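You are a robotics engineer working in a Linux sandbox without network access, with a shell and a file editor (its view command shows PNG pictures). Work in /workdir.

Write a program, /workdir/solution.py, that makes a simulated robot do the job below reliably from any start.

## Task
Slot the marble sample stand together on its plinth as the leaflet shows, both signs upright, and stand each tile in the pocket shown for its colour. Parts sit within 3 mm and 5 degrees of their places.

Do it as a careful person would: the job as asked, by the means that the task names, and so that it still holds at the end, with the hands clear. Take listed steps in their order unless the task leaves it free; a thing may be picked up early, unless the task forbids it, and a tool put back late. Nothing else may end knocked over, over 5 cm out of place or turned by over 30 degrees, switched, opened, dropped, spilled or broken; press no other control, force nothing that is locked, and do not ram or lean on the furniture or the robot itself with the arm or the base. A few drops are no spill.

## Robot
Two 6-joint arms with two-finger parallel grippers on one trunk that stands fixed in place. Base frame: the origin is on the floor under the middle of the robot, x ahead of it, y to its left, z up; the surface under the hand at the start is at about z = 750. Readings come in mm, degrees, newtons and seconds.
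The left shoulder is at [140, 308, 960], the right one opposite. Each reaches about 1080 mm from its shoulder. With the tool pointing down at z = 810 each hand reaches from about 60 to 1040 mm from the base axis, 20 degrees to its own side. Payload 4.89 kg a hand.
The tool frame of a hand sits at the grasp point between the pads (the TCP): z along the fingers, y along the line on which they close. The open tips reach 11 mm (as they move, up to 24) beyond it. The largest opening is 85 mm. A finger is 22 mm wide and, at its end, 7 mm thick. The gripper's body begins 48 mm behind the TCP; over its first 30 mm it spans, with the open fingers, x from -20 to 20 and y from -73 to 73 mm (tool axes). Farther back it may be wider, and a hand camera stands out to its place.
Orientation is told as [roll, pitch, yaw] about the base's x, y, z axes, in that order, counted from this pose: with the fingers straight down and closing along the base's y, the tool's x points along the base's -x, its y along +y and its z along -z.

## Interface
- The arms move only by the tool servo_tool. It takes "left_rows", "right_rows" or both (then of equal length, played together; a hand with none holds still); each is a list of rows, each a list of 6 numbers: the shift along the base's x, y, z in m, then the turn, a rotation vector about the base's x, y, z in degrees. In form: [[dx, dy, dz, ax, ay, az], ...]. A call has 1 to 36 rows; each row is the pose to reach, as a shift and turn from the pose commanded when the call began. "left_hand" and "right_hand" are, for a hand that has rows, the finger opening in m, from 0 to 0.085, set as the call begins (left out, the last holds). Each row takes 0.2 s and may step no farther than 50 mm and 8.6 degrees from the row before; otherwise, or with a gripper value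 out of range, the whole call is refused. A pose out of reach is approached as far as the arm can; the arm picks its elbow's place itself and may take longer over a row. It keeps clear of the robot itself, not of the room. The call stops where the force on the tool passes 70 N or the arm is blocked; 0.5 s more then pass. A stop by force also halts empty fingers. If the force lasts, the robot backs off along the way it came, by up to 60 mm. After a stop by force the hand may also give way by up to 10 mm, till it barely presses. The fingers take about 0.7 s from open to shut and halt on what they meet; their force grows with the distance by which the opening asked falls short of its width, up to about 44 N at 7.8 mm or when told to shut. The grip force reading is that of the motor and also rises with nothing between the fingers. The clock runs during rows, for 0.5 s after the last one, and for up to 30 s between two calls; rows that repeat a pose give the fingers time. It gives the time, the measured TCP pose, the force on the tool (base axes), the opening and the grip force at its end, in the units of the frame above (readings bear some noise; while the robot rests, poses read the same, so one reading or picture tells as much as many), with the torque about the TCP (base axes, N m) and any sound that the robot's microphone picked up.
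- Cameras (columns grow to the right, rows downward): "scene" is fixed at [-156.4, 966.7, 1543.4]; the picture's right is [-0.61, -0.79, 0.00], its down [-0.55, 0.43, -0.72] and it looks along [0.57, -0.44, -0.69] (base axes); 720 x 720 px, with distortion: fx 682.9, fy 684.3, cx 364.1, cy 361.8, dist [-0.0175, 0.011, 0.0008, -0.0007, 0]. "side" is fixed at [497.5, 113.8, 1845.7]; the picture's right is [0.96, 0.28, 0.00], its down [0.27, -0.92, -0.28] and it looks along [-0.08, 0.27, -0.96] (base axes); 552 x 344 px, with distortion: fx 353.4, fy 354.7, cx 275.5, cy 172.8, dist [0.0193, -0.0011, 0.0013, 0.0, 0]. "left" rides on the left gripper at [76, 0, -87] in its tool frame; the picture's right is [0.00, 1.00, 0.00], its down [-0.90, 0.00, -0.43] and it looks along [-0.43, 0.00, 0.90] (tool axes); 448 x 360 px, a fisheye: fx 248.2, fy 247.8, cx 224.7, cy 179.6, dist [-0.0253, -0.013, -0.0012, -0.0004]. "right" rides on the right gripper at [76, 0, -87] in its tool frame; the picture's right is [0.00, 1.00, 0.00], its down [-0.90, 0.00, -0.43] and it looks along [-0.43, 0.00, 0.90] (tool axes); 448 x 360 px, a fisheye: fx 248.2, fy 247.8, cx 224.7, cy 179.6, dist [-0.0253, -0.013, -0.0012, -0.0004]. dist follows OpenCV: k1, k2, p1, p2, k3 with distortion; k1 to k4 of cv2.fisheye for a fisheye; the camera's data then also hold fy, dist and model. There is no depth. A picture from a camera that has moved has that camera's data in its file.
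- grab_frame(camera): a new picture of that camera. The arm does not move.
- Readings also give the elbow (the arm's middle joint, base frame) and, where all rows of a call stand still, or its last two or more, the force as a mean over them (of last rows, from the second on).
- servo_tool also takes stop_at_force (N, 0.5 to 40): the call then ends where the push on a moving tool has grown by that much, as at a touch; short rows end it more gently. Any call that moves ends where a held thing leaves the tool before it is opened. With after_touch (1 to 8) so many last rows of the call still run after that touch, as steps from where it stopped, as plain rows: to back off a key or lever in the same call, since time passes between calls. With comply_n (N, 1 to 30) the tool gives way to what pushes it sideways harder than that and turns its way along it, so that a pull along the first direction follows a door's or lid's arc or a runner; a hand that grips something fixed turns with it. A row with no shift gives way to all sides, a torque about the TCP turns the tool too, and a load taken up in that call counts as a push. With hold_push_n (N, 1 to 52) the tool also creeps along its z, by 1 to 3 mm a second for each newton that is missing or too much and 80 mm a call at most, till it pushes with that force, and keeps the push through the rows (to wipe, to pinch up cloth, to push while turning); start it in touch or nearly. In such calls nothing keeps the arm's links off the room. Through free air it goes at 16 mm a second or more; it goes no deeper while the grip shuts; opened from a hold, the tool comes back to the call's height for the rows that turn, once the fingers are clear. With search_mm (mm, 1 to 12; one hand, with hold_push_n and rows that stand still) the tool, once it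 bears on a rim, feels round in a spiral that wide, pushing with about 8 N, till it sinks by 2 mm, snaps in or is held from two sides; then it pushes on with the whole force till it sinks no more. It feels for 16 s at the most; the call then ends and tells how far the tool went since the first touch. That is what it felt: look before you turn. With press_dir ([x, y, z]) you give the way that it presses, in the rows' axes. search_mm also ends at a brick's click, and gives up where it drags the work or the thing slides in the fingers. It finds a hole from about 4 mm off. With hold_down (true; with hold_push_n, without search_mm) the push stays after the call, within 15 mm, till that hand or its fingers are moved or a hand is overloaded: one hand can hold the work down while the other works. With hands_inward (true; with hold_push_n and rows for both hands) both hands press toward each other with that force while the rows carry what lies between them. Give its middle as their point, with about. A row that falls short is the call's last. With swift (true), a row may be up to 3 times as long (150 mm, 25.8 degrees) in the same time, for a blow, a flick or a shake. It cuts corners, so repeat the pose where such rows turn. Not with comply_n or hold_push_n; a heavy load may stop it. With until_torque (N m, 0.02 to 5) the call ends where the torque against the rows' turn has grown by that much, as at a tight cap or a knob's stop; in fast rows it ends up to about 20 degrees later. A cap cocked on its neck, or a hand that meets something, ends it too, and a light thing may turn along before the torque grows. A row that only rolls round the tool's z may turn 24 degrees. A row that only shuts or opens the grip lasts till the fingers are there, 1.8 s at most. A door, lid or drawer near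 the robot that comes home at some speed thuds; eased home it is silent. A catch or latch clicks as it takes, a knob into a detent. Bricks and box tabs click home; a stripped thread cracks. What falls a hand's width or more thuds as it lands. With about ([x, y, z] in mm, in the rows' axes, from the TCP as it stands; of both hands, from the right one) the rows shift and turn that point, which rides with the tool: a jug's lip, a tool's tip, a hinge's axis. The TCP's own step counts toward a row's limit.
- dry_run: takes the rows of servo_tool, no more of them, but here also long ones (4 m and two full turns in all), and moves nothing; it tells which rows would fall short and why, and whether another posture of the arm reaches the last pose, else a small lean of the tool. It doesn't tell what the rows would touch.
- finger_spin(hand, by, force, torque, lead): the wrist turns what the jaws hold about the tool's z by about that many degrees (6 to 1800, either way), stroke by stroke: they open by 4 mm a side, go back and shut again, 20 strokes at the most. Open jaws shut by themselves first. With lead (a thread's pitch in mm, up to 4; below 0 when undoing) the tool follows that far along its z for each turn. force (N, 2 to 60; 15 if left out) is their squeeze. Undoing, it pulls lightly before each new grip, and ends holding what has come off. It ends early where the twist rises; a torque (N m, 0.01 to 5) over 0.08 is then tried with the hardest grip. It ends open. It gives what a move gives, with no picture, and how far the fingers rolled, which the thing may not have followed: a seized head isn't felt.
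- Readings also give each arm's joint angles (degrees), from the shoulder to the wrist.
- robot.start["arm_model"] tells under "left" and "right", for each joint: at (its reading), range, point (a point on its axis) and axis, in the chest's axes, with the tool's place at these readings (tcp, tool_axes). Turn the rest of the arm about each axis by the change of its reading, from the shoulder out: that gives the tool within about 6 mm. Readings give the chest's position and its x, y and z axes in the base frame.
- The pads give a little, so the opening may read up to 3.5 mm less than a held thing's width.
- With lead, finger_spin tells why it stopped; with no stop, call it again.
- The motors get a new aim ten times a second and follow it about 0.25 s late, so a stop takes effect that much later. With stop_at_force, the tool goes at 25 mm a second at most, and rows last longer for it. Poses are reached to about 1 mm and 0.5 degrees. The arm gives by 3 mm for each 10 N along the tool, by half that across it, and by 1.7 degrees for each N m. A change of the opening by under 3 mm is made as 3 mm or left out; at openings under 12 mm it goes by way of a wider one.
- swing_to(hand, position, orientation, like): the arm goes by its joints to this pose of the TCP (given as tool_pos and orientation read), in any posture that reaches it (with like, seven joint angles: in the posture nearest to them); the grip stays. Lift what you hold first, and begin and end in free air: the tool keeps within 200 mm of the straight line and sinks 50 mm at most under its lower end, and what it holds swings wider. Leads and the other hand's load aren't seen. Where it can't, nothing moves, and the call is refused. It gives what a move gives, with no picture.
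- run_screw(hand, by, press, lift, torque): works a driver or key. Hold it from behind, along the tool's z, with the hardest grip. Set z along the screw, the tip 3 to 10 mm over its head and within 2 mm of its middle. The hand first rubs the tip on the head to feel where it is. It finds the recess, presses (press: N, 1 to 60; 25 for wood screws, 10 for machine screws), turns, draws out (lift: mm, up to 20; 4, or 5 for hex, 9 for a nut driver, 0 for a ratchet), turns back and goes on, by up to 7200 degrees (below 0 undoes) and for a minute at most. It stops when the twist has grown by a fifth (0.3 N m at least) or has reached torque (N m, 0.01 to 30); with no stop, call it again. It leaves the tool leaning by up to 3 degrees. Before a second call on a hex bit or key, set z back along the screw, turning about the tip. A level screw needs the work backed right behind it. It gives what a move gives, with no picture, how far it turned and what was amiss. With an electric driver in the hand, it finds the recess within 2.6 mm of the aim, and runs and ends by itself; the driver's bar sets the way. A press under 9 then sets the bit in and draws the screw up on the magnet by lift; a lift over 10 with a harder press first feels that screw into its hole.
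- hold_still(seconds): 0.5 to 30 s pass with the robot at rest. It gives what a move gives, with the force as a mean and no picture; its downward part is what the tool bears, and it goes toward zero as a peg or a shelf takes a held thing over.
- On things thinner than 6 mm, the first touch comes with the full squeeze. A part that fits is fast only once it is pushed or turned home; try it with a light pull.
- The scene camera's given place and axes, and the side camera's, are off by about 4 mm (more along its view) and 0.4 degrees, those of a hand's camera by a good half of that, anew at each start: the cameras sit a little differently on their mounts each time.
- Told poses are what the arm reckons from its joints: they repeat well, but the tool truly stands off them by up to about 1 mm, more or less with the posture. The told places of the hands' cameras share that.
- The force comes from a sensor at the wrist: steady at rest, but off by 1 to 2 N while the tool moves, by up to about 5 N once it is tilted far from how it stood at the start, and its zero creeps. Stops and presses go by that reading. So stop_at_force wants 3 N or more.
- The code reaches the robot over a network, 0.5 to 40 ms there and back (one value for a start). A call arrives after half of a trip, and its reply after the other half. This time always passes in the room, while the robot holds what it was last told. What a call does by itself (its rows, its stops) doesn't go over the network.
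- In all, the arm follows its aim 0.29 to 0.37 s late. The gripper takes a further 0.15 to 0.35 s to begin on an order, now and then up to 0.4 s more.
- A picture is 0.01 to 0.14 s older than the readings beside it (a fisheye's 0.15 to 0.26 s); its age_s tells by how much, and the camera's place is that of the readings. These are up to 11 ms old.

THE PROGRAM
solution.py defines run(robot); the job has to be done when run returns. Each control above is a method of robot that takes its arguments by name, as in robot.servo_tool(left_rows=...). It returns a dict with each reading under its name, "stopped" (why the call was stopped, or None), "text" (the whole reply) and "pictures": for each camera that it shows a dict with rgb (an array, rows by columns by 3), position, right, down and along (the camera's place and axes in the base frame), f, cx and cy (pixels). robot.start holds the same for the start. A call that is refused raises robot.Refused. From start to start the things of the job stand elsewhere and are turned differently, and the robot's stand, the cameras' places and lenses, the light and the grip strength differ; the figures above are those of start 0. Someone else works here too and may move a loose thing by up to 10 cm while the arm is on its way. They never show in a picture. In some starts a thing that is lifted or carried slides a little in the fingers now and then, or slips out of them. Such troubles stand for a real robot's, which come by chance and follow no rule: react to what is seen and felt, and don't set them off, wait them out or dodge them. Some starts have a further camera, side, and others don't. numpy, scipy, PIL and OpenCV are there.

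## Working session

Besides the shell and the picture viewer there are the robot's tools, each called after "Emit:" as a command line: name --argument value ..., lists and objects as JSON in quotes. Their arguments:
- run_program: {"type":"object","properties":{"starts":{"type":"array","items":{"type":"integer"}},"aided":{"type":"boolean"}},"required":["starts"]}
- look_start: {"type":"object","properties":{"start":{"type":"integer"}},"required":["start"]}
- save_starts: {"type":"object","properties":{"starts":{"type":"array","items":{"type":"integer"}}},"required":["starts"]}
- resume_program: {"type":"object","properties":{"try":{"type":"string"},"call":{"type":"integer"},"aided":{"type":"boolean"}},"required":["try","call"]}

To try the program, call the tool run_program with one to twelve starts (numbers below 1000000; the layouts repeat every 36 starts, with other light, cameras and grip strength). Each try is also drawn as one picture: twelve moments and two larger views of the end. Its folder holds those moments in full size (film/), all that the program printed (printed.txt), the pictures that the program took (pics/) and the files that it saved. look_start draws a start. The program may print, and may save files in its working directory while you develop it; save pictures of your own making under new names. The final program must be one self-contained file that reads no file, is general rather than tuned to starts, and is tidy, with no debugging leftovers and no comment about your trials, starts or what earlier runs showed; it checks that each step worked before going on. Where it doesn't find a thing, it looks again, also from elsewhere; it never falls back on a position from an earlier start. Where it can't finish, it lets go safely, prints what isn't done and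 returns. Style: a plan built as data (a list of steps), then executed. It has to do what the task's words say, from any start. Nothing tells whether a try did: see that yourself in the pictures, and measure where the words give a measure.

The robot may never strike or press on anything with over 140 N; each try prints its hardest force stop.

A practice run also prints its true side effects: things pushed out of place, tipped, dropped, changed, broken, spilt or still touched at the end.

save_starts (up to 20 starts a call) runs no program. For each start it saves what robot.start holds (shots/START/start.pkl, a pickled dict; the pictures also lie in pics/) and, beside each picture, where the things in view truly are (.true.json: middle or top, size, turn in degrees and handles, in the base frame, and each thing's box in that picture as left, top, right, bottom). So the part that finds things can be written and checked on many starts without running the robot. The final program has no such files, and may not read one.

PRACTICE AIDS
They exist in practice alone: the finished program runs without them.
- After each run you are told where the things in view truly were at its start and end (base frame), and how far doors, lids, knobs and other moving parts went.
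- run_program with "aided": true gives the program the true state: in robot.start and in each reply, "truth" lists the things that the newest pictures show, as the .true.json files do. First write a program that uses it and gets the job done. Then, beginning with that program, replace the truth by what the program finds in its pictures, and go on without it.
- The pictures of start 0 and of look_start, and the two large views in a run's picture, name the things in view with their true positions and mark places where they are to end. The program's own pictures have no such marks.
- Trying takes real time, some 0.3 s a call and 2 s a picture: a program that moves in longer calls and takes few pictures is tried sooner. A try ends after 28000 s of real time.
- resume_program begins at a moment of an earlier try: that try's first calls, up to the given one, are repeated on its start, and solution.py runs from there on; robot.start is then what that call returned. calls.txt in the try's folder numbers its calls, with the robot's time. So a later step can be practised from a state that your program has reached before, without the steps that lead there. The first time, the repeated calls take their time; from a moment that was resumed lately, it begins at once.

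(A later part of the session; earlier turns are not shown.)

```bash
cd /workdir && cp -r src src_ctx8 && wc -l src/*.py && cat src/c_arm.py
```

```text
   213 src/a_geom.py
   170 src/b_parts.py
   182 src/c_arm.py
   382 src/d_vision.py
   190 src/e_world.py
   390 src/f_scout.py
   280 src/g_grips.py
    38 src/h_plan.py
   274 src/i_work.py
    16 src/j_run.py
  2135 total
# ---------------------------------------------------------------- the arms

UPPER_ARM, FOREARM, WRIST_OFFSET, WRIST_LINK, HAND_LENGTH = 425.0, 392.0, 134.0, 100.0, 242.0
LONGEST_SPAN, WIDEST_ROLL, FULL_OPENING = 804.0, 171.0, 85.0
TOOL_DOWN = np.diag([-1.0, 1.0, -1.0])
CAMERA_MOUNT = frame((76, 0, -87), turn(-25.5 * Y) @ turn(90 * Z))


class Trouble(Exception):
    """A move that cannot be made or did not go as planned."""


class NoWay(Trouble):
    """No safe path was found; nothing has been touched."""


class Stuck(Trouble):
    """Nothing is found that would bring the job on."""


class Changed(Trouble):
    """Things are no longer as they were when the move was planned."""


def tip_reach(opening):
    """How far the finger tips stand beyond the TCP."""
    return np.sqrt(57.5 ** 2 - (opening / 2 - 5.7) ** 2) - 33


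@cache
def gripper(opening, caution=1.0):
    """The hand as oriented boxes in the tool frame, its camera last; caution scales the room kept round them."""
    inner, tip = opening / 2, tip_reach(opening)
    solids = []
    for sign in (-1, 1):
        def finger(x, near, far, back, front, margin):
            return blocks([span((-x, x), sorted((sign * (inner + near), sign * (inner + far))),
                                (tip - back, tip - front))], margin=margin * caution)[0]

        def link(start, end, width, thickness, margin):
            return beam((0, sign * start[0], start[1]), (0, sign * end[0], end[1]),
                        width + 2 * margin * caution, thickness + 2 * margin * caution, X)

        solids += [finger(11, 0, 7.5, 37.5, 0, 0.9), finger(7.5, 7.5, 13.5, 42, 5, 0.9),
                   link((inner + 9, tip - 7.5), (inner + 27.5, tip - 49.5), 15, 10, 0.9),
                   link((inner + 8, tip - 40), (14, -60), 39, 14, 1.5),
                   link((inner + 24, tip - 44), (60 + inner / 8, -76), 28, 16, 2)]
    body = [span((-20, 20), (-35, 35), (-78, -48)), span((-20, 20), (-73, 73), (-90, -64)),
            span((-32, 32), (-55, 55), (-105, -78)), span((-57, -32), (-20, 20), (-122, -82)),
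            span((-42, 42), (-42, 42), (-300, -100)), span((38, 100), (-18, 18), (-135, -100)),
            span((70, 100), (-18, 18), (-120, -80))]
    return np.vstack([solids, blocks(body, margin=4 * caution)])


def line(start, end, step=45.0, angle=8.0):
    """Rows along the straight way between two poses, without the first."""
    distance, rotation = gap(start, end)
    count = int(max(1, np.ceil(distance / step), np.ceil(rotation / angle)))
    return [blend(start, end, k / count) for k in range(1, count + 1)]


def swing(start, end, long_way):
    """Rows between two poses that tilt the tool directly and roll it one way round or the other."""
    axis = np.cross(start[:3, 2], end[:3, 2])
    tilt = unit(axis) * np.degrees(np.arctan2(np.linalg.norm(axis), start[:3, 2] @ end[:3, 2]))
    roll = turn_of((turn(tilt) @ start[:3, :3]).T @ end[:3, :3])[2]
    roll -= np.copysign(360, roll) * long_way
    shift = end[:3, 3] - start[:3, 3]
    count = int(max(1, np.ceil(np.linalg.norm(shift) / 42), np.ceil(np.hypot(np.linalg.norm(tilt), roll) / 7.2)))
    shares = np.arange(1, count + 1)[:, None] / count
    return list(frame(start[:3, 3] + shares * shift, turn(shares * tilt) @ start[:3, :3] @ turn(shares * roll * Z)))


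class Arm:
    """One arm: its kinematics, its latest readings, the pose last commanded (aim) and those it lately failed to get to."""

    def __init__(self, robot, name):
        self.robot, self.name = robot, name
        self.base = np.add(robot.start['arm_model'][name]['point'][0], robot.start['chest position'])
        self.outward, self.widest = 1 if name == 'left' else -1, 180.0
        self.home = frame(self.base + (400, -self.outward * WRIST_OFFSET, 140), TOOL_DOWN)
        self.camera = Thing('camera', local=CAMERA_MOUNT, parent=self)
        self.balance, self.calibrated, self.holding, self.missed = np.ones(3), False, 0.0, []
        self.read(robot.start)
        self.aim = self.pose

    def read(self, reply):
        def reading(key):
            return np.array(reply[f'{self.name}_{key}'], float)

        rotation = Rotation.from_euler('xyz', reading('orientation'), degrees=True).as_matrix() @ TOOL_DOWN
        self.pose = frame(reading('tool_pos'), rotation)
        self.force, self.moment = reading('contact_force'), reading('moment')
        self.opening = float(np.clip(reading('grip_width'), 0, FULL_OPENING))

    def posture(self, poses):
        """Inverse kinematics with the elbow up, for one tool pose or many."""
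        way = poses[..., :3, 2]
        wrist = poses[..., :3, 3] - HAND_LENGTH * way - self.base
        radius = np.maximum(np.hypot(wrist[..., 0], wrist[..., 1]), WRIST_OFFSET)
        azimuth = np.arctan2(wrist[..., 1], wrist[..., 0]) + self.outward * np.arcsin(WRIST_OFFSET / radius)
        out = np.stack([np.cos(azimuth), np.sin(azimuth), 0 * azimuth], axis=-1)
        across = np.cross(Z, out)
        link = unit(np.cross(way, across))
        knuckle = wrist - WRIST_LINK * link
        ahead, up = dot(knuckle, out), knuckle[..., 2]
        stretch = np.hypot(ahead, up)
        opened = np.arccos(np.clip((UPPER_ARM ** 2 + stretch ** 2 - FOREARM ** 2) / (2 * UPPER_ARM * stretch), -1, 1))
        shoulder = np.arctan2(ahead, up) - opened
        elbow = UPPER_ARM * (np.sin(shoulder)[..., None] * out + np.cos(shoulder)[..., None] * Z)
        forearm = np.arctan2(ahead - dot(elbow, out), up - elbow[..., 2])
        return dict(out=out, across=across, link=link, knuckle=knuckle, elbow=elbow, stretch=stretch, ahead=ahead,
                    swung=self.outward * np.degrees(azimuth),
                    bend=np.degrees(forearm - np.arctan2(-link[..., 2], dot(link, out))),
                    lean=np.degrees(np.arcsin(np.clip(dot(way, across), -1, 1))),
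                    roll=np.degrees(np.arctan2(dot(np.cross(link, poses[..., :3, 0]), way),
                                               -dot(link, poses[..., :3, 0]))))

    def slack(self, poses):
        """How far the poses are from the arm's limits, roughly in degrees; below zero they are out of reach."""
        p = self.posture(poses)
        return np.min([(LONGEST_SPAN - p['stretch']) / 3, (p['stretch'] - 170) / 3, (p['ahead'] - 90) / 3,
                       3 * (self.widest - p['swung']), WIDEST_ROLL - np.abs(p['roll']), 62 - np.abs(p['lean']),
                       p['bend'] + 10, 215 - p['bend']], axis=0)

    def swung(self, pose, angle):
        """The pose after the whole arm has swung outward by an angle."""
        return frame(self.base, turn(self.outward * angle * Z)) @ frame(-self.base) @ pose

    def within_reach(self, poses, nearest=0.0):
        """The poses, drawn in where the arm is too short for them, and pushed out where the wrist is too near."""
        for _ in range(3):
            p = self.posture(poses)
            farthest = np.sqrt(np.maximum((LONGEST_SPAN - 1) ** 2 - p['knuckle'][..., 2] ** 2, 0))
            poses = shifted(poses, (np.clip(p['ahead'], nearest, farthest) - p['ahead'])[..., None] * p['out'])
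        return poses

    def links(self, poses, margin=8.0):
        """The elbow's half of the upper arm, the forearm and the two wrist housings as oriented boxes."""
        p = self.posture(poses)
        across, link, elbow, knuckle = p['across'], p['link'], self.base + p['elbow'], self.base + p['knuckle']
        aside, past = -self.outward * WRIST_OFFSET * across, 55 * unit(p['elbow'])
        parts = [((self.base + elbow) / 2 + aside, elbow + aside + past, 120, across), (elbow, knuckle - aside, 86, across),
                 (knuckle - 1.4 * aside, knuckle, 80, link), (knuckle - 55 * link, knuckle + WRIST_LINK * link, 80, across)]
        return np.stack([beam(a, b, size + 2 * margin, size + 2 * margin, side) for a, b, size, side in parts], axis=-3)

    def solids(self, poses, hand):
        return np.concatenate([moved(hand, poses), self.links(poses)], axis=-3)

    def play(self, poses, opening=None, rest=0, **options):
        """Goes through the poses, one a row, and rests for so many rows; tells why it was stopped, if it was."""
        poses = list(poses) or [self.aim]
        poses += [poses[-1]] * rest
        if opening is not None:
            options[f'{self.name}_hand'] = float(np.clip(opening, 0, FULL_OPENING)) / 1000
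        while poses:
            count = next((k for k, pose in enumerate(poses[:36]) if gap(self.aim, pose)[1] > 100), 36)
            rows = np.array([[*(pose[:3, 3] - self.aim[:3, 3]).round(1) / 1000,
                              *turn_of(pose[:3, :3] @ self.aim[:3, :3].T).round(2)] for pose in poses[:count]])
            poses = poses[count:]
            try:
                reply = self.robot.servo_tool(**{f'{self.name}_rows': rows.tolist()}, **options)
            except self.robot.Refused as refusal:
                return str(refusal)
            options.pop(f'{self.name}_hand', None)
            self.read(reply)
            self.aim = frame(self.aim[:3, 3] + 1000 * rows[-1, :3], turn(rows[-1, 3:]) @ self.aim[:3, :3])
            if reply['stopped']:
                self.aim = self.pose
                return reply['stopped']
        return None

    def go(self, poses, opening=None, rest=0, **options):
        """Like play, where any stop is trouble."""
        stopped = self.play(poses, opening, rest, **options)
        if stopped:
            raise Trouble(f'the {self.name} arm was stopped: {stopped}')

    def settle(self):
        """In free air, draws the tracked aim toward what is measured, so that errors don't pile up."""
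        distance, angle = gap(self.aim, self.pose)
        self.aim = blend(self.aim, self.pose, 0.2 if distance < 1.5 and angle < 0.8 else 1.0)
```

```bash
cd /workdir && cat src/h_plan.py
```

```text
# ---------------------------------------------------------------- the plan


@dataclass(eq=False)
class Step:
    """One part to fit. Its place is told from the plinth; rims are the heights above it at which it can catch.

    It bears on the parts of earlier steps (or on the plinth, for None) at the two points given with them.
    """
    label: str
    kind: Kind
    place: np.ndarray
    rims: tuple
    bearings: tuple
    drops: tuple = (0,)
    part: Thing = None

    @property
    def points(self):
        return np.array([point for _, point in self.bearings])


def make_plan(colours):
    """The steps in the leaflet's order; colours holds the tiles' names in rows from the front."""
    foot = PLINTH_TOP - SIDE_SLOT
    plate = Step('the brass plate', PLATE, frame((0, PLATE_Y, PLINTH_TOP - PLATE_SLOT)), (PLATE_SLOT,),
                 ((None, -40 * X), (None, 40 * X)))
    sides = [Step(f'the {name} side', SIDE, frame((x, SIDE_Y, foot)), (SIDE_SLOT,), ((None, -60 * Y), (None, 60 * Y)))
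             for name, x in (('left', -SIDE_X), ('right', SIDE_X))]
    on_sides = ((sides[0], -SIDE_X * X), (sides[1], SIDE_X * X))
    rails = [Step(f'the {name} rail', RAIL, frame((0, SIDE_Y + y, foot + z - NOTCH)), (2 * NOTCH, NOTCH), on_sides)
             for name, (y, z) in zip(('front', 'middle', 'back'), SEATS)]
    header = Step('the header sign', HEADER, frame((0, SIDE_Y + FORK[0], foot + FORK[1] - NOTCH)),
                  (SIDE.shape.size[2] - FORK[1] + NOTCH, NOTCH), on_sides)
    tiles = [Step(f'the {row[k]} tile', TILES[row[k]], rail.place @ frame((POCKETS_X[k], 0, RAIL.shape.size[2] - POCKET)),
                  (POCKET,), ((rail, -25 * X), (rail, 25 * X)), drops=(0, 4, 8))
             for rail, row in zip(rails[::-1], colours[::-1]) for k in (0, 2, 1)]
    return [plate, *sides, *rails, header, *tiles]
```

```bash
cd /workdir && cat src/g_grips.py
```

```text
# ---------------------------------------------------------------- choosing grips

SMALLEST_PAD, FAIR_PAD, FULL_PAD = 55.0, 90.0, 440.0
LAST_RESORT, WORST = 250.0, 1e3
BACK_OFF, HAND_OVER_SPARE = 90.0, 16.0


def opening_for(width, spare=4.5):
    return round(max(width + spare, 14.0), 1)


def hand_solids(width):
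    """The hand, both shut on a part of that width and just open."""
    return np.vstack([gripper(opening_for(width)), gripper(width)[:10]])


def shows_slide(shape, tool):
    """Whether the hand's camera sees an edge of the held part that runs from one finger's side to the other's."""
    camera = tool @ CAMERA_MOUNT
    points = shape.points[np.abs(shape.tangents @ tool[:3, 1]) > 0.9]
    _, down, along = apply(inverse(camera), points).T
    points = points[(down > -0.72 * along) & (down < 0.5 * along)]
    return not hidden(blocks(shape.boxes), camera[:3, 3], points).all()


class Grips:
    """The ways to hold a kind of part: tool poses in the part's frame, with their widths and costs."""

    def __init__(self, kind):
        boxes, found = kind.shape.boxes, []
        pad = np.stack(np.meshgrid(np.arange(-10, 11, 2.0), 0, -np.arange(0.5, 37, 1.0)), axis=-1).reshape(-1, 3)
        for axis, spots in kind.holds:
            k = axis.argmax()
            for spot, sign, angle in itertools.product(spots, (-1, 1), np.arange(0, 360, 7.5)):
                way = turn(angle * axis) @ np.roll(axis, 1)
                rotation = np.column_stack([np.cross(sign * axis, way), sign * axis, way])
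                points = spot + pad @ rotation.T
                over = np.delete((points[:, None] > boxes[:, 0]) & (points[:, None] < boxes[:, 1]), k, axis=2).all(axis=2)
                lows = np.where(over, boxes[:, 0, k], np.inf).min(axis=1)
                highs = np.where(over, boxes[:, 1, k], -np.inf).max(axis=1)
                width, touching = highs.max() - lows.min(), (lows == lows.min()) & (highs == highs.max())
                area = 2 * touching.sum()
                if 0 < width < FULL_OPENING - 10 and area >= SMALLEST_PAD:
                    tip = spot + axis * (lows.min() + width / 2 - spot[k])
                    lever = points[touching].mean(axis=0) - kind.pivot
                    cost = (3 * max(1 - area / FULL_PAD, 0) ** 2 + max(FAIR_PAD - area, 0) / 3
                            + (np.linalg.norm(np.delete(lever, k)) / 55) ** 2)
                    found.append((frame(tip - tip_reach(width) * way, rotation), round(width, 1), cost))
        tools, widths, costs = map(np.array, zip(*found))
        free = np.zeros(len(tools), bool)
        for width in set(widths):
            hand = np.delete(hand_solids(width), [0, 5, 17, 22], axis=0)
            free[widths == width] = clearance(moved(hand, tools[widths == width]), blocks(boxes), limit=2) > 1
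        self.tools, self.widths = tools[free], widths[free]
        self.costs = costs[free] + [1.5 * (not shows_slide(kind.shape, tool)) for tool in self.tools]

    def add(self, tool, width):
        nearest = self.widths[np.abs(self.widths - width).argmin()]
        self.tools, self.widths = np.vstack([self.tools, [tool]]), np.append(self.widths, nearest)
        self.costs = np.append(self.costs, 2.0)


@cache
def grips_of(kind):
    return Grips(kind)


def stand_off(tools, hand, top):
    """The shifts that take the fingers just over a height, as straight up as the plane of the pads allows."""
    fingers, up = moved(hand[:10], tools), unit(Z - tools[..., 2, 1, None] * tools[..., :3, 1])
    rise = np.maximum(top + 8 - (fingers[..., 0, 2] - extents(fingers)[..., 2]).min(axis=-1), 10)
    return up * (rise / np.maximum(up[..., 2], 0.1))[..., None]


def room_down(arm, tools, hand, top, fixed, limit=10.0):
    """The least room that the arm has on its way down to these tool poses at a part whose top is so high."""
    shifts = stand_off(tools, hand, top)
    return np.minimum(clearance(arm.solids(tools, hand), fixed, shifts, limit),
                      clearance(arm.solids(shifted(tools, shifts), hand), fixed, 200 * Z, limit))


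@dataclass
class Transfer:
    """One pick and put, with the tool's pose in the part's frame as the hold.

    The target is the part's goal, to be let go so far above it; or a stage; or where the other hand's transfer takes over.
    """
    arm: Arm
    hold: np.ndarray
    width: float
    target: np.ndarray
    cost: float
    final: bool = False
    drop: float = 0.0
    onward: object = None


class Planner:
    """Finds how to take one part to a goal: at once, or with a change of grip on the way."""

    def __init__(self, world, part, keep_off=()):
        self.world, self.part, self.grips, self.keep_off = world, part, copy.copy(grips_of(part.kind)), keep_off
        self.held = np.zeros(len(self.grips.costs), bool)
        if part.parent:
            self.grips.add(inverse(part.local), round(part.parent.holding))
            self.held = np.append(self.held, True)
        self.fixed = {arm: world.obstacles(arm, part, parked=True) for arm in world.arms}

    def strain(self, arm, tools):
        """What reach, tilt and earlier failures cost at these tool poses."""
        tilt = angle_between(tools[..., :3, 2], -Z)
        slack = np.minimum(arm.slack(tools), arm.slack(shifted(tools, 40 * Z)) + 1)
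        failures = sum((np.linalg.norm(tools[..., :2, 3] - pose[:2, 3], axis=-1) < 60)
                       & (dot(tools[..., :3, :3], pose[:3, :3]).sum(axis=-1) > 2.8) for pose in arm.missed)
        return np.where((slack > 2) & (tilt < 100), (tilt / 42) ** 2 + np.maximum(12 - slack, 0) / 6 + 8 * failures, WORST)

    def rate(self, arm, pose, so_far, fixed=None):
        """Adds to each grip's cost what it takes to come down to the part at that pose, and to go up again."""
        tools, top = pose @ self.grips.tools, apply(pose, self.part.kind.shape.corners)[:, 2].max()
        costs = so_far + self.strain(arm, tools) + np.where(np.abs(tools[:, 2, 1]) < 0.8, 5 * tools[:, 2, 1] ** 2, WORST)
        for width in set(self.grips.widths):
            chosen = (self.grips.widths == width) & (costs < WORST)
            if chosen.any():
                room = room_down(arm, tools[chosen], hand_solids(width), top, self.fixed[arm] if fixed is None else fixed, 5)
                room += self.held[chosen]
                costs[chosen] += np.where(room > -0.8, 1.5 * (1 - room / 5) ** 2 + 20 * np.maximum(-room, 0), WORST)
        return costs

    def finishes(self, arm, goal, drops, so_far):
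        """For each grip its least cost with the put at the goal, and the target and drop that give it."""
        ways = [(goal @ symmetry, drop) for symmetry in self.part.kind.symmetries for drop in drops]
        costs, back = [], self.world.plinth.pose[:3, 1]
        for target, drop in ways:
            cameras = (target @ self.grips.tools @ CAMERA_MOUNT)[:, :3, 3]
            behind = np.clip((cameras - goal[:3, 3]) @ back / 60, 0, 1)
            turning = gap(target, self.part.pose)[1] / 180 if self.part.parent else 0
            costs.append(self.rate(arm, shifted(target, drop * Z), so_far + 3 * behind + drop / 5 + turning))
        return np.min(costs, axis=0), [ways[k] for k in np.argmin(costs, axis=0)]

    def transfer(self, arm, costs, target):
        best = costs.argmin()
        return Transfer(arm, self.grips.tools[best], self.grips.widths[best], target, costs[best])

    def bare_spots(self, count=6):
        """Spots on the bare table between the trays, the plinth and the leaflet, roomy and near ones first."""
        world = self.world
        spots = world.plinth.pose[:3, 3] + np.array(grid(15, 24))
        posts = beam(spots + Z, spots + 2 * Z, 1, 1, X)[:, None]
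        others = np.vstack([thing.solids for thing in world.things if thing is not self.part])
        rooms = np.minimum(clearance(posts, others, 40 * Z, limit=70), world.inland(spots) + 15)
        merits = np.where(rooms > 20, rooms + 100 - np.linalg.norm(spots - self.part.centre, axis=1) / 20, 0)
        for _ in range(count):
            if merits.any():
                yield spots[merits.argmax()]
            merits[np.linalg.norm(spots - spots[merits.argmax()], axis=1) < 60] = 0

    def exposure(self, spots):
        """What it costs to set the part down far away, near the table's edge, or close to what it is to make way for."""
        costs = np.linalg.norm(spots - self.part.centre, axis=1) / 200 + 3 * np.maximum(1 - self.world.inland(spots) / 120, 0)
        return costs + sum(20 * (np.linalg.norm(spots - spot, axis=1) < 130) for spot in self.keep_off)

    def stages(self, picks, puts):
        """Poses in which the part could stand by itself on the bare table, each with its cost; the most hopeful first."""
        world, grips, spots, found = self.world, self.grips, list(self.bare_spots()), []
        others = np.vstack([thing.solids for thing in world.things if thing is not self.part])
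        for rest, tipping in self.part.kind.stands if spots else []:
            poses = np.array([frame(spot, turn(yaw * Z)) @ rest for spot in spots for yaw in range(0, 360, 15)])
            room = clearance(moved(blocks([self.part.kind.shape.bounds]), poses), others, 200 * Z, limit=40)
            blocked = np.abs((rest @ grips.tools)[:, 2, 1]) > 0.5
            for width in set(grips.widths):
                hands = moved(hand_solids(width), rest @ grips.tools[grips.widths == width])
                blocked[grips.widths == width] |= (hands[..., 0, 2] - extents(hands)[..., 2]).min(axis=1) < -0.5

            def hope(ends):
                return np.min([(self.strain(arm, poses[:, None] @ grips.tools[few]) + costs[few] + WORST * blocked[few]).min(axis=1)
                               for arm, costs in ends.items() for few in [np.argsort(costs + WORST * blocked)[:120]]], axis=0)

            costs = (8 / tipping) ** 2 + 2 * (1 - room / 40) + self.exposure(poses[:, :3, 3])
            hopes = costs + hope(picks) + np.minimum(hope(puts), WORST / 2) + world.random.random(len(poses))
            found += [(hopes[k], poses[k], costs[k]) for k in np.flatnonzero((room > 12) & (hopes < WORST))]
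        return [(pose, cost) for _, pose, cost in sorted(found, key=lambda stage: stage[0])]

    def by_stage(self, picks, puts):
        """Transfers to a stage from which a second one can finish; failing that, from which the search can start afresh."""
        options = []
        for pose, cost in self.stages(picks, puts)[:50]:
            first = min((self.transfer(arm, self.rate(arm, pose, costs), pose) for arm, costs in picks.items()),
                        key=lambda transfer: transfer.cost)
            if first.cost < WORST:
                second = min(self.rate(arm, pose, costs).min() for arm, costs in puts.items())
                first.cost += cost + min(second, WORST / 2 + 20 * self.world.random.random())
                options.append(first)
                if sum(option.cost < WORST / 2 for option in options) >= 8:
                    break
        return options

    def shared(self, hold, width):
        """Which grips the other hand can take, and this one can leave, while this one holds the part so."""
        tools, free = self.grips.tools, np.zeros(len(self.held), bool)
        giver = moved(np.vstack([gripper(width), gripper(opening_for(width, 10))]), hold)
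        for own in set(self.grips.widths):
            chosen = self.grips.widths == own
            takers = moved(np.vstack([gripper(own), gripper(opening_for(own, HAND_OVER_SPARE))[:10]]), tools[chosen])
            free[chosen] = np.minimum(clearance(takers, giver, -BACK_OFF * tools[chosen, :3, 2], 5),
                                      clearance(takers, giver, BACK_OFF * hold[:3, 2], 5)) > 4
        return free & (angle_between(tools[:, :3, 2], hold[:3, 2]) > 70)

    def meeting(self, first, second):
        """A pose of the part, in the air over the work, at which both arms can hold it; or None."""
        world, shape = self.world, self.part.kind.shape
        spots = [(*thing.centre[:2], world.table + height) for thing in (world.plinth, *world.trays) if thing.known
                 for height in (180, 240, 300)]
        poses = frame(np.array(spots)[:, None], Rotation.random(3000, random_state=0).as_matrix()).reshape(-1, 4, 4)
        poses = poses @ frame(-shape.centre)
        costs = sum(self.strain(half.arm, poses @ half.hold) for half in (first, second)) + (poses[:, 2, 3] - world.table) / 200
        for pose in poses[np.argsort(costs)[:min(60, np.count_nonzero(costs < WORST))]]:
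            load = blocks(shape.boxes, pose)
            ways = [np.array([pose @ half.hold, pose @ half.hold @ frame(-BACK_OFF * Z)]) for half in (first, second)]
            arms = [half.arm.solids(way, gripper(opening_for(half.width, HAND_OVER_SPARE))) for half, way in zip((first, second), ways)]
            rooms = [clearance(load, self.fixed[first.arm], 200 * Z, 30) - 20, clearance(arms[0][0, -4:], arms[1][0], limit=30) - 20]
            for k, half in enumerate((first, second)):
                rooms += [half.arm.slack(ways[k]).min() - 3, clearance(arms[k], self.fixed[half.arm], 200 * Z, 30).min() - 20,
                          clearance(arms[k][1], np.vstack([arms[1 - k][0], load]), 200 * Z, 30) - 15]
            if min(rooms) > 0:
                return pose
        return None

    def by_other_hand(self, picks, puts):
        """Transfers to the other hand, in a grip to go on with: by way of a stage, at once, or else by handing back."""
        options = []
        for giver, costs in picks.items():
            for k in np.argsort(costs)[:min(12, np.count_nonzero(costs < WORST)):3]:
                first = Transfer(giver, self.grips.tools[k], self.grips.widths[k], None, costs[k])
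                taker, takes = self.world.other(giver), WORST * (~self.shared(first.hold, first.width) | self.held)
                onward = sorted(self.by_stage({taker: takes + self.grips.costs}, puts), key=lambda transfer: transfer.cost)[:3]
                onward.append(self.transfer(taker, takes + np.minimum(puts.get(taker, WORST), LAST_RESORT + self.grips.costs), None))
                for second in (second for second in onward if second.cost < WORST / 2):
                    meeting = self.meeting(first, second)
                    if meeting is not None:
                        options.append(replace(first, target=meeting, onward=second, cost=first.cost + second.cost + 10))
                        break
                if any(option.cost < LAST_RESORT for option in options):
                    return options
        return options

    def picks(self):
        """For each arm that can take the part as it lies, or that holds it, the cost of each grip."""
        picks = ({self.part.parent: np.where(self.held, 0, WORST)} if self.part.parent else
                 {arm: self.rate(arm, self.part.pose, self.grips.costs) for arm in self.world.working})
        return {arm: costs for arm, costs in picks.items() if costs.min() < WORST}

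    def in_the_way(self, pose):
        """Loose parts that keep the hand from the part at that pose: for each grip those that do, the fewest first."""
        others, groups = [other for other in self.world.loose if other is not self.part], {}
        for arm in self.world.working if others else []:
            costs = self.rate(arm, pose, self.grips.costs, self.world.obstacles(arm, self.part, *others, parked=True))
            hits = np.array([self.rate(arm, pose, costs, other.solids) >= WORST for other in others])
            for k in np.flatnonzero((costs < WORST) & hits.any(axis=0)):
                group = tuple(itertools.compress(others, hits[:, k]))
                groups[group] = min(groups.get(group, WORST), costs[k] + sum(other.kind.shape.size.max() / 12 for other in group))
        return sorted(groups, key=groups.get)

    def aside(self):
        """A transfer to a stage from which the part can be picked up again, or None."""
        picks = self.picks()
        options = self.by_stage(picks, {arm: self.grips.costs for arm in self.world.working}) if picks else []
        return min(options, key=lambda option: option.cost, default=None)

    def plan(self, goal, drops=(0,)):
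        """The next transfer on the way to the goal, or None."""
        part, working, picks, options = self.part, self.world.working, self.picks(), []
        for arm in (arm for arm in picks if arm in working):
            costs, ways = self.finishes(arm, goal, drops, picks[arm] + part.doubt)
            target, drop = ways[costs.argmin()]
            options.append(replace(self.transfer(arm, costs, target), final=True, drop=drop))
        for enough, search in ((14, self.by_stage), (WORST / 2, self.by_other_hand)):
            if picks and all(option.cost > enough for option in options):
                options += search(picks, {arm: self.finishes(arm, goal, drops, self.grips.costs)[0] for arm in working})
        options = [option for option in options if option.cost < WORST]
        return min(options, key=lambda option: option.cost + 6 * (not option.final), default=None)
```

```bash
cd /workdir && cat src/e_world.py src/j_run.py
```

```text
# ---------------------------------------------------------------- the robot's picture of the table

WORK_RADIUS, NARROW_SWING, FOLDED = 520.0, 15.0, 200.0


class World:
    """The things as far as they are known, and safe ways for the arms among them."""

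    def __init__(self, robot):
        self.robot, self.random = robot, np.random.default_rng(0)
        self.arms = [Arm(robot, 'left'), Arm(robot, 'right')]
        self.plinth, self.leaflet = Thing('plinth', PLINTH), Thing('leaflet', LEAFLET)
        self.trays = [Thing('tray', kind) for kind in TRAYS]
        self.parts = ([Thing('brass plate', PLATE), Thing('header sign', HEADER)]
                      + [Thing('side', SIDE) for _ in range(2)] + [Thing('rail', RAIL) for _ in range(3)]
                      + [Thing(f'{colour} tile', kind) for colour, kind in TILES.items()])
        self.table = TABLE_Z

    @property
    def things(self):
        return [thing for thing in (self.plinth, self.leaflet, *self.trays, *self.parts) if thing.known]

    @property
    def loose(self):
        return [part for part in self.parts if part.known and part.parent is None]

    @property
    def unfitted(self):
        return [part for part in self.parts if part.parent is None]

    @property
    def fitted(self):
        return [part for part in self.parts if part.parent is self.plinth]

    @property
    def surveyed(self):
        return all(part.known for part in self.parts)

    @property
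    def working(self):
        return [arm for arm in self.arms if arm.calibrated]

    def held(self, arm):
        return next((part for part in self.parts if part.parent is arm), None)

    def other(self, arm):
        return self.arms[1 - self.arms.index(arm)]

    def nearest(self, spot):
        return min(self.arms, key=lambda arm: np.linalg.norm(arm.base - spot))

    def overlaps(self, thing, others, depth=2.5):
        """Whether the thing would be inside one of the others; parts may be sunk in a tray."""
        solids = [other.solids for other in others
                  if not any(a.kind in TRAYS and b.kind.holds for a, b in ((thing, other), (other, thing)))]
        return bool(solids) and clearance(thing.solids, np.vstack(solids)) < -depth

    def bears(self, part):
        """Whether there is something right under the part for it to rest on."""
        solids = np.vstack([self.slab(self.table)] + [thing.solids for thing in self.things if thing not in (part, self.leaflet)])
        return clearance(part.solids, solids, -(8 if all(tray.known for tray in self.trays) else 20) * Z) < 0

    def resting(self, part):
        """The pose close to the part's own in which it rests flat on the table, on a tray or in a tray's slot, if any."""
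        axes, top = part.pose[:3, :3].T, frame((*part.centre[:2], part.heights.max()))
        up = max([*axes, *-axes], key=lambda axis: axis[2])
        flat = top @ frame(rotation=turn(unit(np.cross(up, Z)) * angle_between(up, Z))) @ inverse(top) @ part.pose
        on_tray = [np.all(np.abs(apply(inverse(tray.pose), part.centre)[:2]) < tray.kind.shape.size[:2] / 2 + 10)
                   for tray in self.trays if tray.known]
        levels = [TRAY_TOP - TRAY_SLOT, TRAY_TOP] * (any(on_tray) or len(on_tray) < 2) + [0] * (not any(on_tray))
        rises = self.table + np.array(levels) - apply(flat, part.kind.shape.corners)[:, 2].min()
        rise = min(rises, key=abs)
        return [shifted(flat, rise * Z)] if abs(rise) < 8 and angle_between(up, Z) < 20 else []

    def inland(self, spots):
        """How far the spots are inside the area that the plinth, the trays and the leaflet span, which is surely table."""
        corners = np.vstack([apply(thing.pose, thing.kind.shape.corners) for thing in self.things if not thing.kind.holds])
        hull = cv2.convexHull(np.float32(corners[corners[:, 2] < self.table + 25, :2]))
        return np.array([cv2.pointPolygonTest(hull, tuple(spot[:2]), True) for spot in spots])

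    def slab(self, top):
        return blocks([span((-3000, 3000), (-3000, 3000), (0, top))])

    def scenery(self, *without):
        """The table and the things on it, with room for those that are not found yet."""
        floor = self.table + (0 if all(tray.known for tray in self.trays) else TRAY_TOP)
        return np.vstack([self.slab(floor if self.leaflet.known else self.table + 260)]
                         + [thing.solids for thing in self.things if thing not in without])

    def obstacles(self, arm, *without, parked=False):
        """Everything that this arm must keep off; parked takes the other arm to be at its home."""
        other = self.other(arm)
        return np.vstack([self.scenery(*without, self.held(arm)),
                          other.solids(other.home if parked else other.pose, gripper(FULL_OPENING, 4))])

    def route(self, arm, goal, opening):
        """Rows up, across as low as is safe, and down to the goal; the way down is given apart."""
        start, load, fixed, other = arm.aim, self.held(arm), self.obstacles(arm), self.other(arm)
        beside = other.solids(other.pose, gripper(round(other.opening)))
        hand = np.vstack([gripper(round(opening)), gripper(round(arm.opening))[:10]])
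        if load:
            hand = np.vstack([hand, blocks(load.kind.shape.boxes, load.local)])
        top = max([self.table + (0 if self.surveyed else 160)] + [part.heights.max() for part in self.loose])
        far = np.linalg.norm(goal[:2, 3] - start[:2, 3]) > 40
        below = np.vstack([fixed, self.slab(min(top, self.table + 160))]) if far else fixed

        def free(poses, solids, room):
            sweeps = np.diff(poses[:, :3, 3], axis=0, append=poses[-1:, :3, 3])
            return clearance(arm.solids(poses, hand), solids, sweeps, room + 1).min() > room

        levels = np.arange(min(start[2, 3], goal[2, 3]), self.table + 520, 12)
        nearest = min(FOLDED, *arm.posture(np.array([start, goal]))['ahead'])
        for room, level in itertools.product((22 if load else 12, 7), levels):
            ends = [shifted(pose, max(level - pose[2, 3], 0) * Z) for pose in (start, goal)]
            up, down = (np.array([a] + line(a, b, 40)) for a, b in ((start, ends[0]), (ends[1], goal)))
            if not all(free(leg, beside if np.allclose(leg, straight) else fixed, 0)
                       for straight in (up, down) for leg in [arm.within_reach(straight)]):
                continue
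            for long_way in (False, True):
                across = arm.within_reach(np.array([ends[0]] + swing(*ends, long_way)), nearest)
                roll = arm.posture(across)['roll']
                if (np.abs(np.diff(roll)).max() < 60 and arm.slack(across).min() > min(0, *arm.slack(across[[0, -1]])) - 1
                        and free(across, below, room if far or gap(*ends)[1] > 10 else 0)):
                    rows = [*arm.within_reach(up[1:]), *across[1:]], list(arm.within_reach(down[1:]))
                    return [[row for a, b in zip([first] + leg, leg) if sum(gap(a, b)) > 0.01 for row in line(a, b, 49, 8.4)]
                            for first, leg in zip((start, across[-1]), rows)]
        return None

    def face_ahead(self):
        """Swings the arms in before they stretch out, since the room beside the robot is not known."""
        for arm in self.arms:
            swung = arm.posture(arm.aim)['swung']
            if swung > NARROW_SWING:
                self.travel(arm, arm.swung(arm.aim, -swung), alone=False)

    def keep_to_work(self):
        """Keeps the arms from swinging out farther than the work needs, and parks them well apart within that."""
        for arm in self.arms:
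            x, y, _ = self.plinth.centre - arm.base
            edge = np.arctan2(arm.outward * y, x) + np.arcsin(min(WORK_RADIUS / np.hypot(x, y), 1))
            arm.widest = max(np.degrees(edge) + 10, NARROW_SWING)
            arm.home = arm.swung(arm.home, np.clip(arm.widest - 30, 0, 55))

    def park(self, arm):
        if gap(arm.aim, arm.home)[0] > 20:
            way = self.route(arm, arm.home, arm.opening)
            if way is None:
                raise NoWay(f'the {arm.name} arm finds no way back')
            arm.go(way[0] + way[1])

    def travel(self, arm, goal, opening=None, stay_above=False, alone=True):
        """Takes the hand to the goal, or to the safe height over it; if it works alone, the other arm makes way."""
        if alone:
            self.park(self.other(arm))
        way = self.route(arm, goal, arm.opening if opening is None else opening)
        if way is None:
            arm.missed.append(goal)
            raise NoWay(f'the {arm.name} arm finds no free way')
        arm.go(way[0] + ([] if stay_above else way[1]), opening, rest=2)
        arm.settle()

    def look(self, arm):
        return View(self.robot.grab_frame(camera=arm.name)['pictures'][arm.name], arm)

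    def viewpoints(self, arm, target, distance, sight=-Z, roll=None):
        """Poses from which the hand's camera sees the target, the best first, each with its cost."""
        tilts = [np.zeros(3)] + [tilt * turn(a * Z) @ X for tilt in (12, 24, 36, 48) for a in range(0, 360, 30)]
        rotations = (turn(tilts)[:, None] @ turn(np.arange(0, 360, 20)[:, None] * Z) @ TOOL_DOWN).reshape(-1, 3, 3)
        lines = rotations @ turn(-15 * Y) @ Z
        poses = frame(target - distance * lines - rotations @ CAMERA_MOUNT[:3, 3], rotations)
        rolls, ahead = (arm.posture(poses)[key] for key in ('roll', 'ahead'))
        costs = angle_between(lines, sight) + 0.3 * angle_between(rotations[:, :, 2], -Z) + np.maximum(FOLDED - ahead, 0) / 4
        costs += 0.08 * np.abs(rolls - arm.posture(arm.aim)['roll']) if roll is None else 0.5 * np.abs(rolls - roll)
        order = np.argsort(costs)
        order = order[arm.slack(poses[order]) > 4][:150]
        fixed = np.vstack([self.obstacles(arm, parked=True), self.slab(self.table + (60 if self.surveyed else 160))])
        room = clearance(arm.solids(poses[order], gripper(FULL_OPENING)), fixed, limit=20) if len(order) else []
        return [(costs[k], poses[k]) for k, spare in zip(order, room) if spare > 15]

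    def inspect(self, target, distance, arms=None, **wishes):
        """A picture of the target by the arm that is best placed for it, or None."""
        options = [(cost + 15 * (gap(arm.aim, arm.home)[0] < 20), arm, pose)
                   for arm in arms or self.working for cost, pose in self.viewpoints(arm, target, distance, **wishes)[:3]]
        for _, arm, pose in sorted(options, key=lambda option: option[0]):
            try:
                self.travel(arm, pose, None if self.held(arm) else FULL_OPENING)
                return self.look(arm)
            except NoWay:
                continue
        return None
def run(robot):
    world = World(robot)
    scout = Scout(world)
    fitter, plan = Fitter(world, scout), []
    try:
        scout.survey()
        plan = make_plan(scout.read_leaflet())
        for step in plan:
            fitter.fit(step)
        for step in fitter.review(plan):
            fitter.fit(step)
    except Trouble as trouble:
        print(trouble)
    fitter.withdraw()
    undone = [step.label for step in plan if step.part not in world.fitted]
    print('Not done: ' + (', '.join(undone) or 'the whole stand') if undone or not plan else 'The stand is complete.')
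```

```bash
cd /workdir && cat src/i_work.py
```

```text
# ---------------------------------------------------------------- doing the steps

ABOVE, CAUGHT = 3.0, 1.2
HOPS = (0, 0.8, -0.8, 1.7, -1.7)
TRIES, FACE_ON = 24, 40.0


class Fitter:
    """Carries out the steps of a plan, and checks each before the next."""

    def __init__(self, world, scout):
        self.world, self.scout = world, scout

    def goal(self, step):
        """The step's place, shifted and turned with the parts that it bears on."""
        points = step.points
        shifts = np.array([apply(inverse(step.place) @ (other.part.local @ inverse(other.place) if other else np.eye(4))
                                 @ step.place, point) - point for other, point in step.bearings])
        return nudged(self.world.plinth.pose @ step.place, points, shifts * (1, 1, 0))

    def choose(self, step):
        """The part to move next and its transfer: the one that is easiest to take to the step's place, or one in its way."""
        world, goal = self.world, self.goal(step)
        self.scout.find_missing()
        held = [part for part in map(world.held, world.arms) if part]
        covering = [part for part in world.loose if clearance(blocks(step.kind.shape.boxes, goal), part.solids, 80 * Z) < 3]
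        wanted = covering or [part for part in world.loose if part.kind is step.kind]
        ready = len(held + covering) <= 1 and all(part.kind is step.kind for part in held + covering)

        def best(parts, fitting):
            """Parts that have been lost come first, as they may lie where they will be in the way."""
            options = [(Planner(world, part).plan(goal, step.drops) if fitting else
                        Planner(world, part, [goal[:3, 3], *(other.centre for other in wanted)]).aside(), part) for part in parts]
            return min((option for option in options if option[0]), default=None,
                       key=lambda option: (option[1].last_seen is None, option[0].cost))

        groups = (group for part in ([] if held else wanted) for pose in (part.pose, goal)[:1 + ready]
                  for group in Planner(world, part).in_the_way(pose)[:3])
        option = best(held or wanted, ready) or next(filter(None, (best(group, False) for group in groups)), None)
        if option is None:
            for part in wanted:
                part.forget()
            raise Stuck(f'no way is found to take {step.label}')
        transfer, part = option
        if transfer.final:
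            symmetry = inverse(goal) @ transfer.target
            part.local = part.local @ inverse(symmetry)
            transfer.hold, transfer.target = symmetry @ transfer.hold, goal
        return part, transfer

    def roomy_opening(self, arm, part, tool, width):
        """The opening that leaves most room between the part and its neighbours, for the way down or up."""
        fixed = self.world.obstacles(arm, part, parked=True)
        openings = [opening_for(width, spare) for spare in (4.5, 7, 10, 14, 19, 24)]
        rooms = np.minimum.accumulate([room_down(arm, tool, gripper(opening), part.heights.max(), fixed) for opening in openings])
        if rooms[0] < -1:
            raise Changed(f'there is no room for the hand at the {part.name}')
        return max(zip(np.minimum(rooms + 1, (np.array(openings) - width) / 2).round(1), openings))[1]

    def clear_of(self, part, tool, opening):
        """The tool's pose raised till the fingers are just over the part."""
        return shifted(tool, stand_off(tool, gripper(opening), part.heights.max()))

    def seize(self, part, transfer, rows, opening):
        """Takes the open hand along the rows, feeling for obstacles, and shuts it on the part; goes back if that fails."""
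        arm, start = transfer.arm, transfer.arm.aim
        try:
            arm.go(rows, opening, rest=1, stop_at_force=7)
            miss = inverse(arm.pose) @ part.pose @ transfer.hold
            arm.go([], max(transfer.width - 10, 0))
            if not -4.5 < arm.opening - transfer.width < 2:
                raise Trouble(f'the fingers did not close on the {part.name}')
        except Trouble:
            arm.missed.append(rows[-1])
            arm.play([], opening)
            arm.play(line(arm.aim, start, 15))
            raise
        part.put(arm.pose @ frame(miss[:3, 3] * (1, 0, 1), turn(turn_of(miss) * Y)) @ inverse(transfer.hold), arm)
        arm.holding = arm.opening

    def pick(self, part, transfer):
        """Looks at the part twice on the way down, grips it and eases it up."""
        world, arm, views = self.world, transfer.arm, []
        for high in (True, False, None):
            grasp = part.pose @ transfer.hold
            opening = self.roomy_opening(arm, part, grasp, transfer.width)
            over = self.clear_of(part, grasp, opening)
            if high is not None:
                world.travel(arm, over, opening, stay_above=high)
                views.append(world.look(arm))
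                self.scout.confirm(part, views)
        try:
            self.seize(part, transfer, line(arm.aim, over) + line(over, grasp, 5), opening)
        except Trouble:
            part.forget()
            raise
        arm.go([shifted(arm.aim, height * Z) for height in (2, 5, 9, 14)])

    def hand_over(self, part, transfer):
        """Holds the part out, lets the other hand take it, and draws back."""
        world, giver, taker = self.world, part.parent, transfer.onward.arm
        world.travel(giver, transfer.target @ inverse(part.local))
        self.scout.follow_held(world.look(giver), part)
        grasp, opening = part.pose @ transfer.onward.hold, opening_for(transfer.onward.width, HAND_OVER_SPARE)
        world.travel(taker, grasp @ frame(-BACK_OFF * Z), opening, alone=False)
        self.seize(part, transfer.onward, line(taker.aim, grasp, 5), opening)
        part.doubt = LAST_RESORT
        giver.go([], opening_for(giver.holding, 10))
        giver.go(line(giver.aim, giver.aim @ frame(-BACK_OFF * Z), 15))

    def bring(self, part, goal, height, to_stand):
        """Takes the held part to a height over its goal, looking twice; goal gives the pose as it is known by then."""
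        arm = part.parent
        for high in (True, False):
            planned = goal() @ inverse(part.local)
            self.world.travel(arm, shifted(planned, (height + 2) * Z), stay_above=high)
            view = self.world.look(arm)
            self.scout.follow_held(view, part)
            if to_stand:
                self.scout.follow_stand(view)
            if max(gap(goal() @ inverse(part.local), planned)) > 4:
                raise Changed(f'the {part.name} has slid, or its place has moved')

    def resisted(self, arm, unloaded, points):
        """How far the arm gives at these points under the push that it feels."""
        force, moment = arm.force - unloaded[0], arm.moment - unloaded[1]
        return (0.3 * force[2] + np.cross(np.radians(1.7 * moment), points - arm.pose[:3, 3])[:, 2]).max()

    def insert(self, step, part, drop):
        """Lowers the held part past each rim; where it catches, it is rocked about, then set on a little aside.

        Gives the height at which it is stuck, or None if it has gone in.
        """
        arm, goal, points = part.parent, self.goal(step), step.points
        shifts, unloaded = np.tile((step.rims[0] + ABOVE) * Z, (2, 1)), (arm.force, arm.moment)

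        def tool(shifts):
            return nudged(goal, points, shifts) @ inverse(part.local)

        def pass_gate(rim, depth, ends):
            lowered = np.isin(range(2), ends)[:, None]
            circles = [radius * turn(45 * k * Z) @ X for radius in (1.6, 2.6) for k in range(8)]
            for hop in HOPS:
                over, under = (np.where(lowered, shifts * (1, 1, 0) + height * Z, shifts) + hop * X
                               for height in (rim + ABOVE, max(rim - depth, drop)))
                start = over if hop else np.minimum(over, shifts)
                lift = [tool(over - hop * X), tool(over)] if hop else []
                for rows in (lift + [tool(start)] + line(tool(start), tool(under), 2),
                             [tool(under + lowered * circle) for circle in circles] + [tool(under)]):
                    arm.go(rows, rest=2)
                    if self.resisted(arm, unloaded, apply(goal, points[ends])) < CAUGHT:
                        shifts[:] = under
                        return True
            return False

        both = np.argsort(np.linalg.norm(apply(part.local, points), axis=1))
        groups = [both] if step.bearings[0][0] is step.bearings[1][0] else [both[:1], both[1:]]
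        for rim in step.rims:
            if not all(pass_gate(rim, depth, ends) for depth, ends in [(3, ends) for ends in groups] + [(5.5, both)]):
                arm.go(line(arm.aim, tool(shifts * (1, 1, 0) + (rim + 1) * Z), 2), rest=2)
                return rim
        arm.go(line(arm.aim, tool(shifts * (1, 1, 0) + (drop or -0.5) * Z), 2), rest=2)
        return None

    def let_go(self, part, pose, parent=None):
        arm = part.parent
        try:
            opening = self.roomy_opening(arm, part, arm.aim, arm.holding)
        except Changed:
            opening = opening_for(arm.holding)
        arm.go([], opening)
        part.put(pose, parent)
        arm.go(line(arm.aim, self.clear_of(part, arm.aim, opening), 10), rest=2)
        arm.settle()

    def set_down(self, part, target):
        """Puts the held part on the bare table."""
        arm = part.parent
        self.bring(part, lambda: target, 8, to_stand=False)
        arm.play(line(arm.aim, shifted(target, -3 * Z) @ inverse(part.local), 1), rest=2, stop_at_force=3)
        self.let_go(part, target)

    def put(self, step, part, drop):
        arm = part.parent
        self.bring(part, lambda: self.goal(step), step.rims[0] + ABOVE + 2, to_stand=True)
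        stuck = self.insert(step, part, drop)
        self.scout.follow_held(self.world.look(arm), part)
        distance, angle = gap(part.pose, shifted(self.goal(step), (stuck or drop) * Z))
        if stuck == step.rims[0] or distance > 5 or angle > 5:
            arm.go(line(arm.aim, shifted(arm.aim, (step.rims[0] + 12 - (stuck or drop)) * Z), 3))
            part.doubt += 10
            raise Trouble(f'{step.label} does not go in')
        step.part = part
        self.let_go(part, self.goal(step), self.world.plinth)

    def recover(self):
        """After trouble, finds out whether the hands still hold their parts."""
        for arm in self.world.arms:
            part = self.world.held(arm)
            if part:
                arm.play([], rest=2)
                if arm.opening < arm.holding - 2:
                    part.forget()

    def advance(self, step):
        """Makes the next transfer that the step needs; tells whether the step is done and checked."""
        view = None
        if step.part not in self.world.fitted:
            part, transfer = self.choose(step)
            if part.parent is None:
                self.pick(part, transfer)
            if transfer.onward:
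                self.hand_over(part, transfer)
                transfer = transfer.onward
                if transfer.target is None:
                    return False
            if not transfer.final:
                self.set_down(part, transfer.target)
                if not self.scout.look_closely(part):
                    part.forget()
                return False
            self.put(step, part, transfer.drop)
            if transfer.width > FACE_ON:
                view = self.world.look(transfer.arm)
        if not self.scout.seated(step, view):
            raise Trouble('it does not sit in its place')
        return True

    def fit(self, step):
        """Works at a step till it is done; being stuck uses up the tries faster."""
        for arm in self.world.arms:
            arm.missed.clear()
        tries = TRIES
        while tries > 0:
            tries -= 1
            try:
                if self.advance(step):
                    return
            except Trouble as trouble:
                print(f'{step.label}: {trouble}')
                tries -= 5 * isinstance(trouble, Stuck)
                self.recover()
        step.part = None
        raise Trouble(f'{step.label} could not be fitted')

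    def review(self, plan):
        """Looks over the finished stand, and gives the steps to check or do again; parts that bear others are left."""
        world, scout = self.world, self.scout
        back = world.plinth.pose[:3, 1]
        views = [world.inspect(world.plinth.centre + 60 * Z, 300, sight=unit(turn(angle * Z) @ back * 0.6 - Z))
                 for angle in (-50, 50)]
        views = [view for view in views if view]
        scout.fit_stand(views, world.plinth.pose)
        bearing = {other for step in plan for other, _ in step.bearings}
        return [step for step in plan if not scout.check_seat(step, views) and step not in bearing]

    def withdraw(self):
        """Sets down what is still held and takes the hands away."""
        world = self.world
        for arm in world.arms:
            part = world.held(arm)
            for spot in Planner(world, part).bare_spots() if part else []:
                try:
                    self.set_down(part, shifted(part.pose, spot - (*part.centre[:2], part.heights.min())))
                    break
                except Trouble:
                    self.recover()
                    if not world.held(arm):
                        break
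        for arm in sorted(world.arms, key=lambda arm: gap(arm.aim, arm.home)[0]):
            try:
                world.park(arm)
            except Trouble as trouble:
                print(trouble)
```

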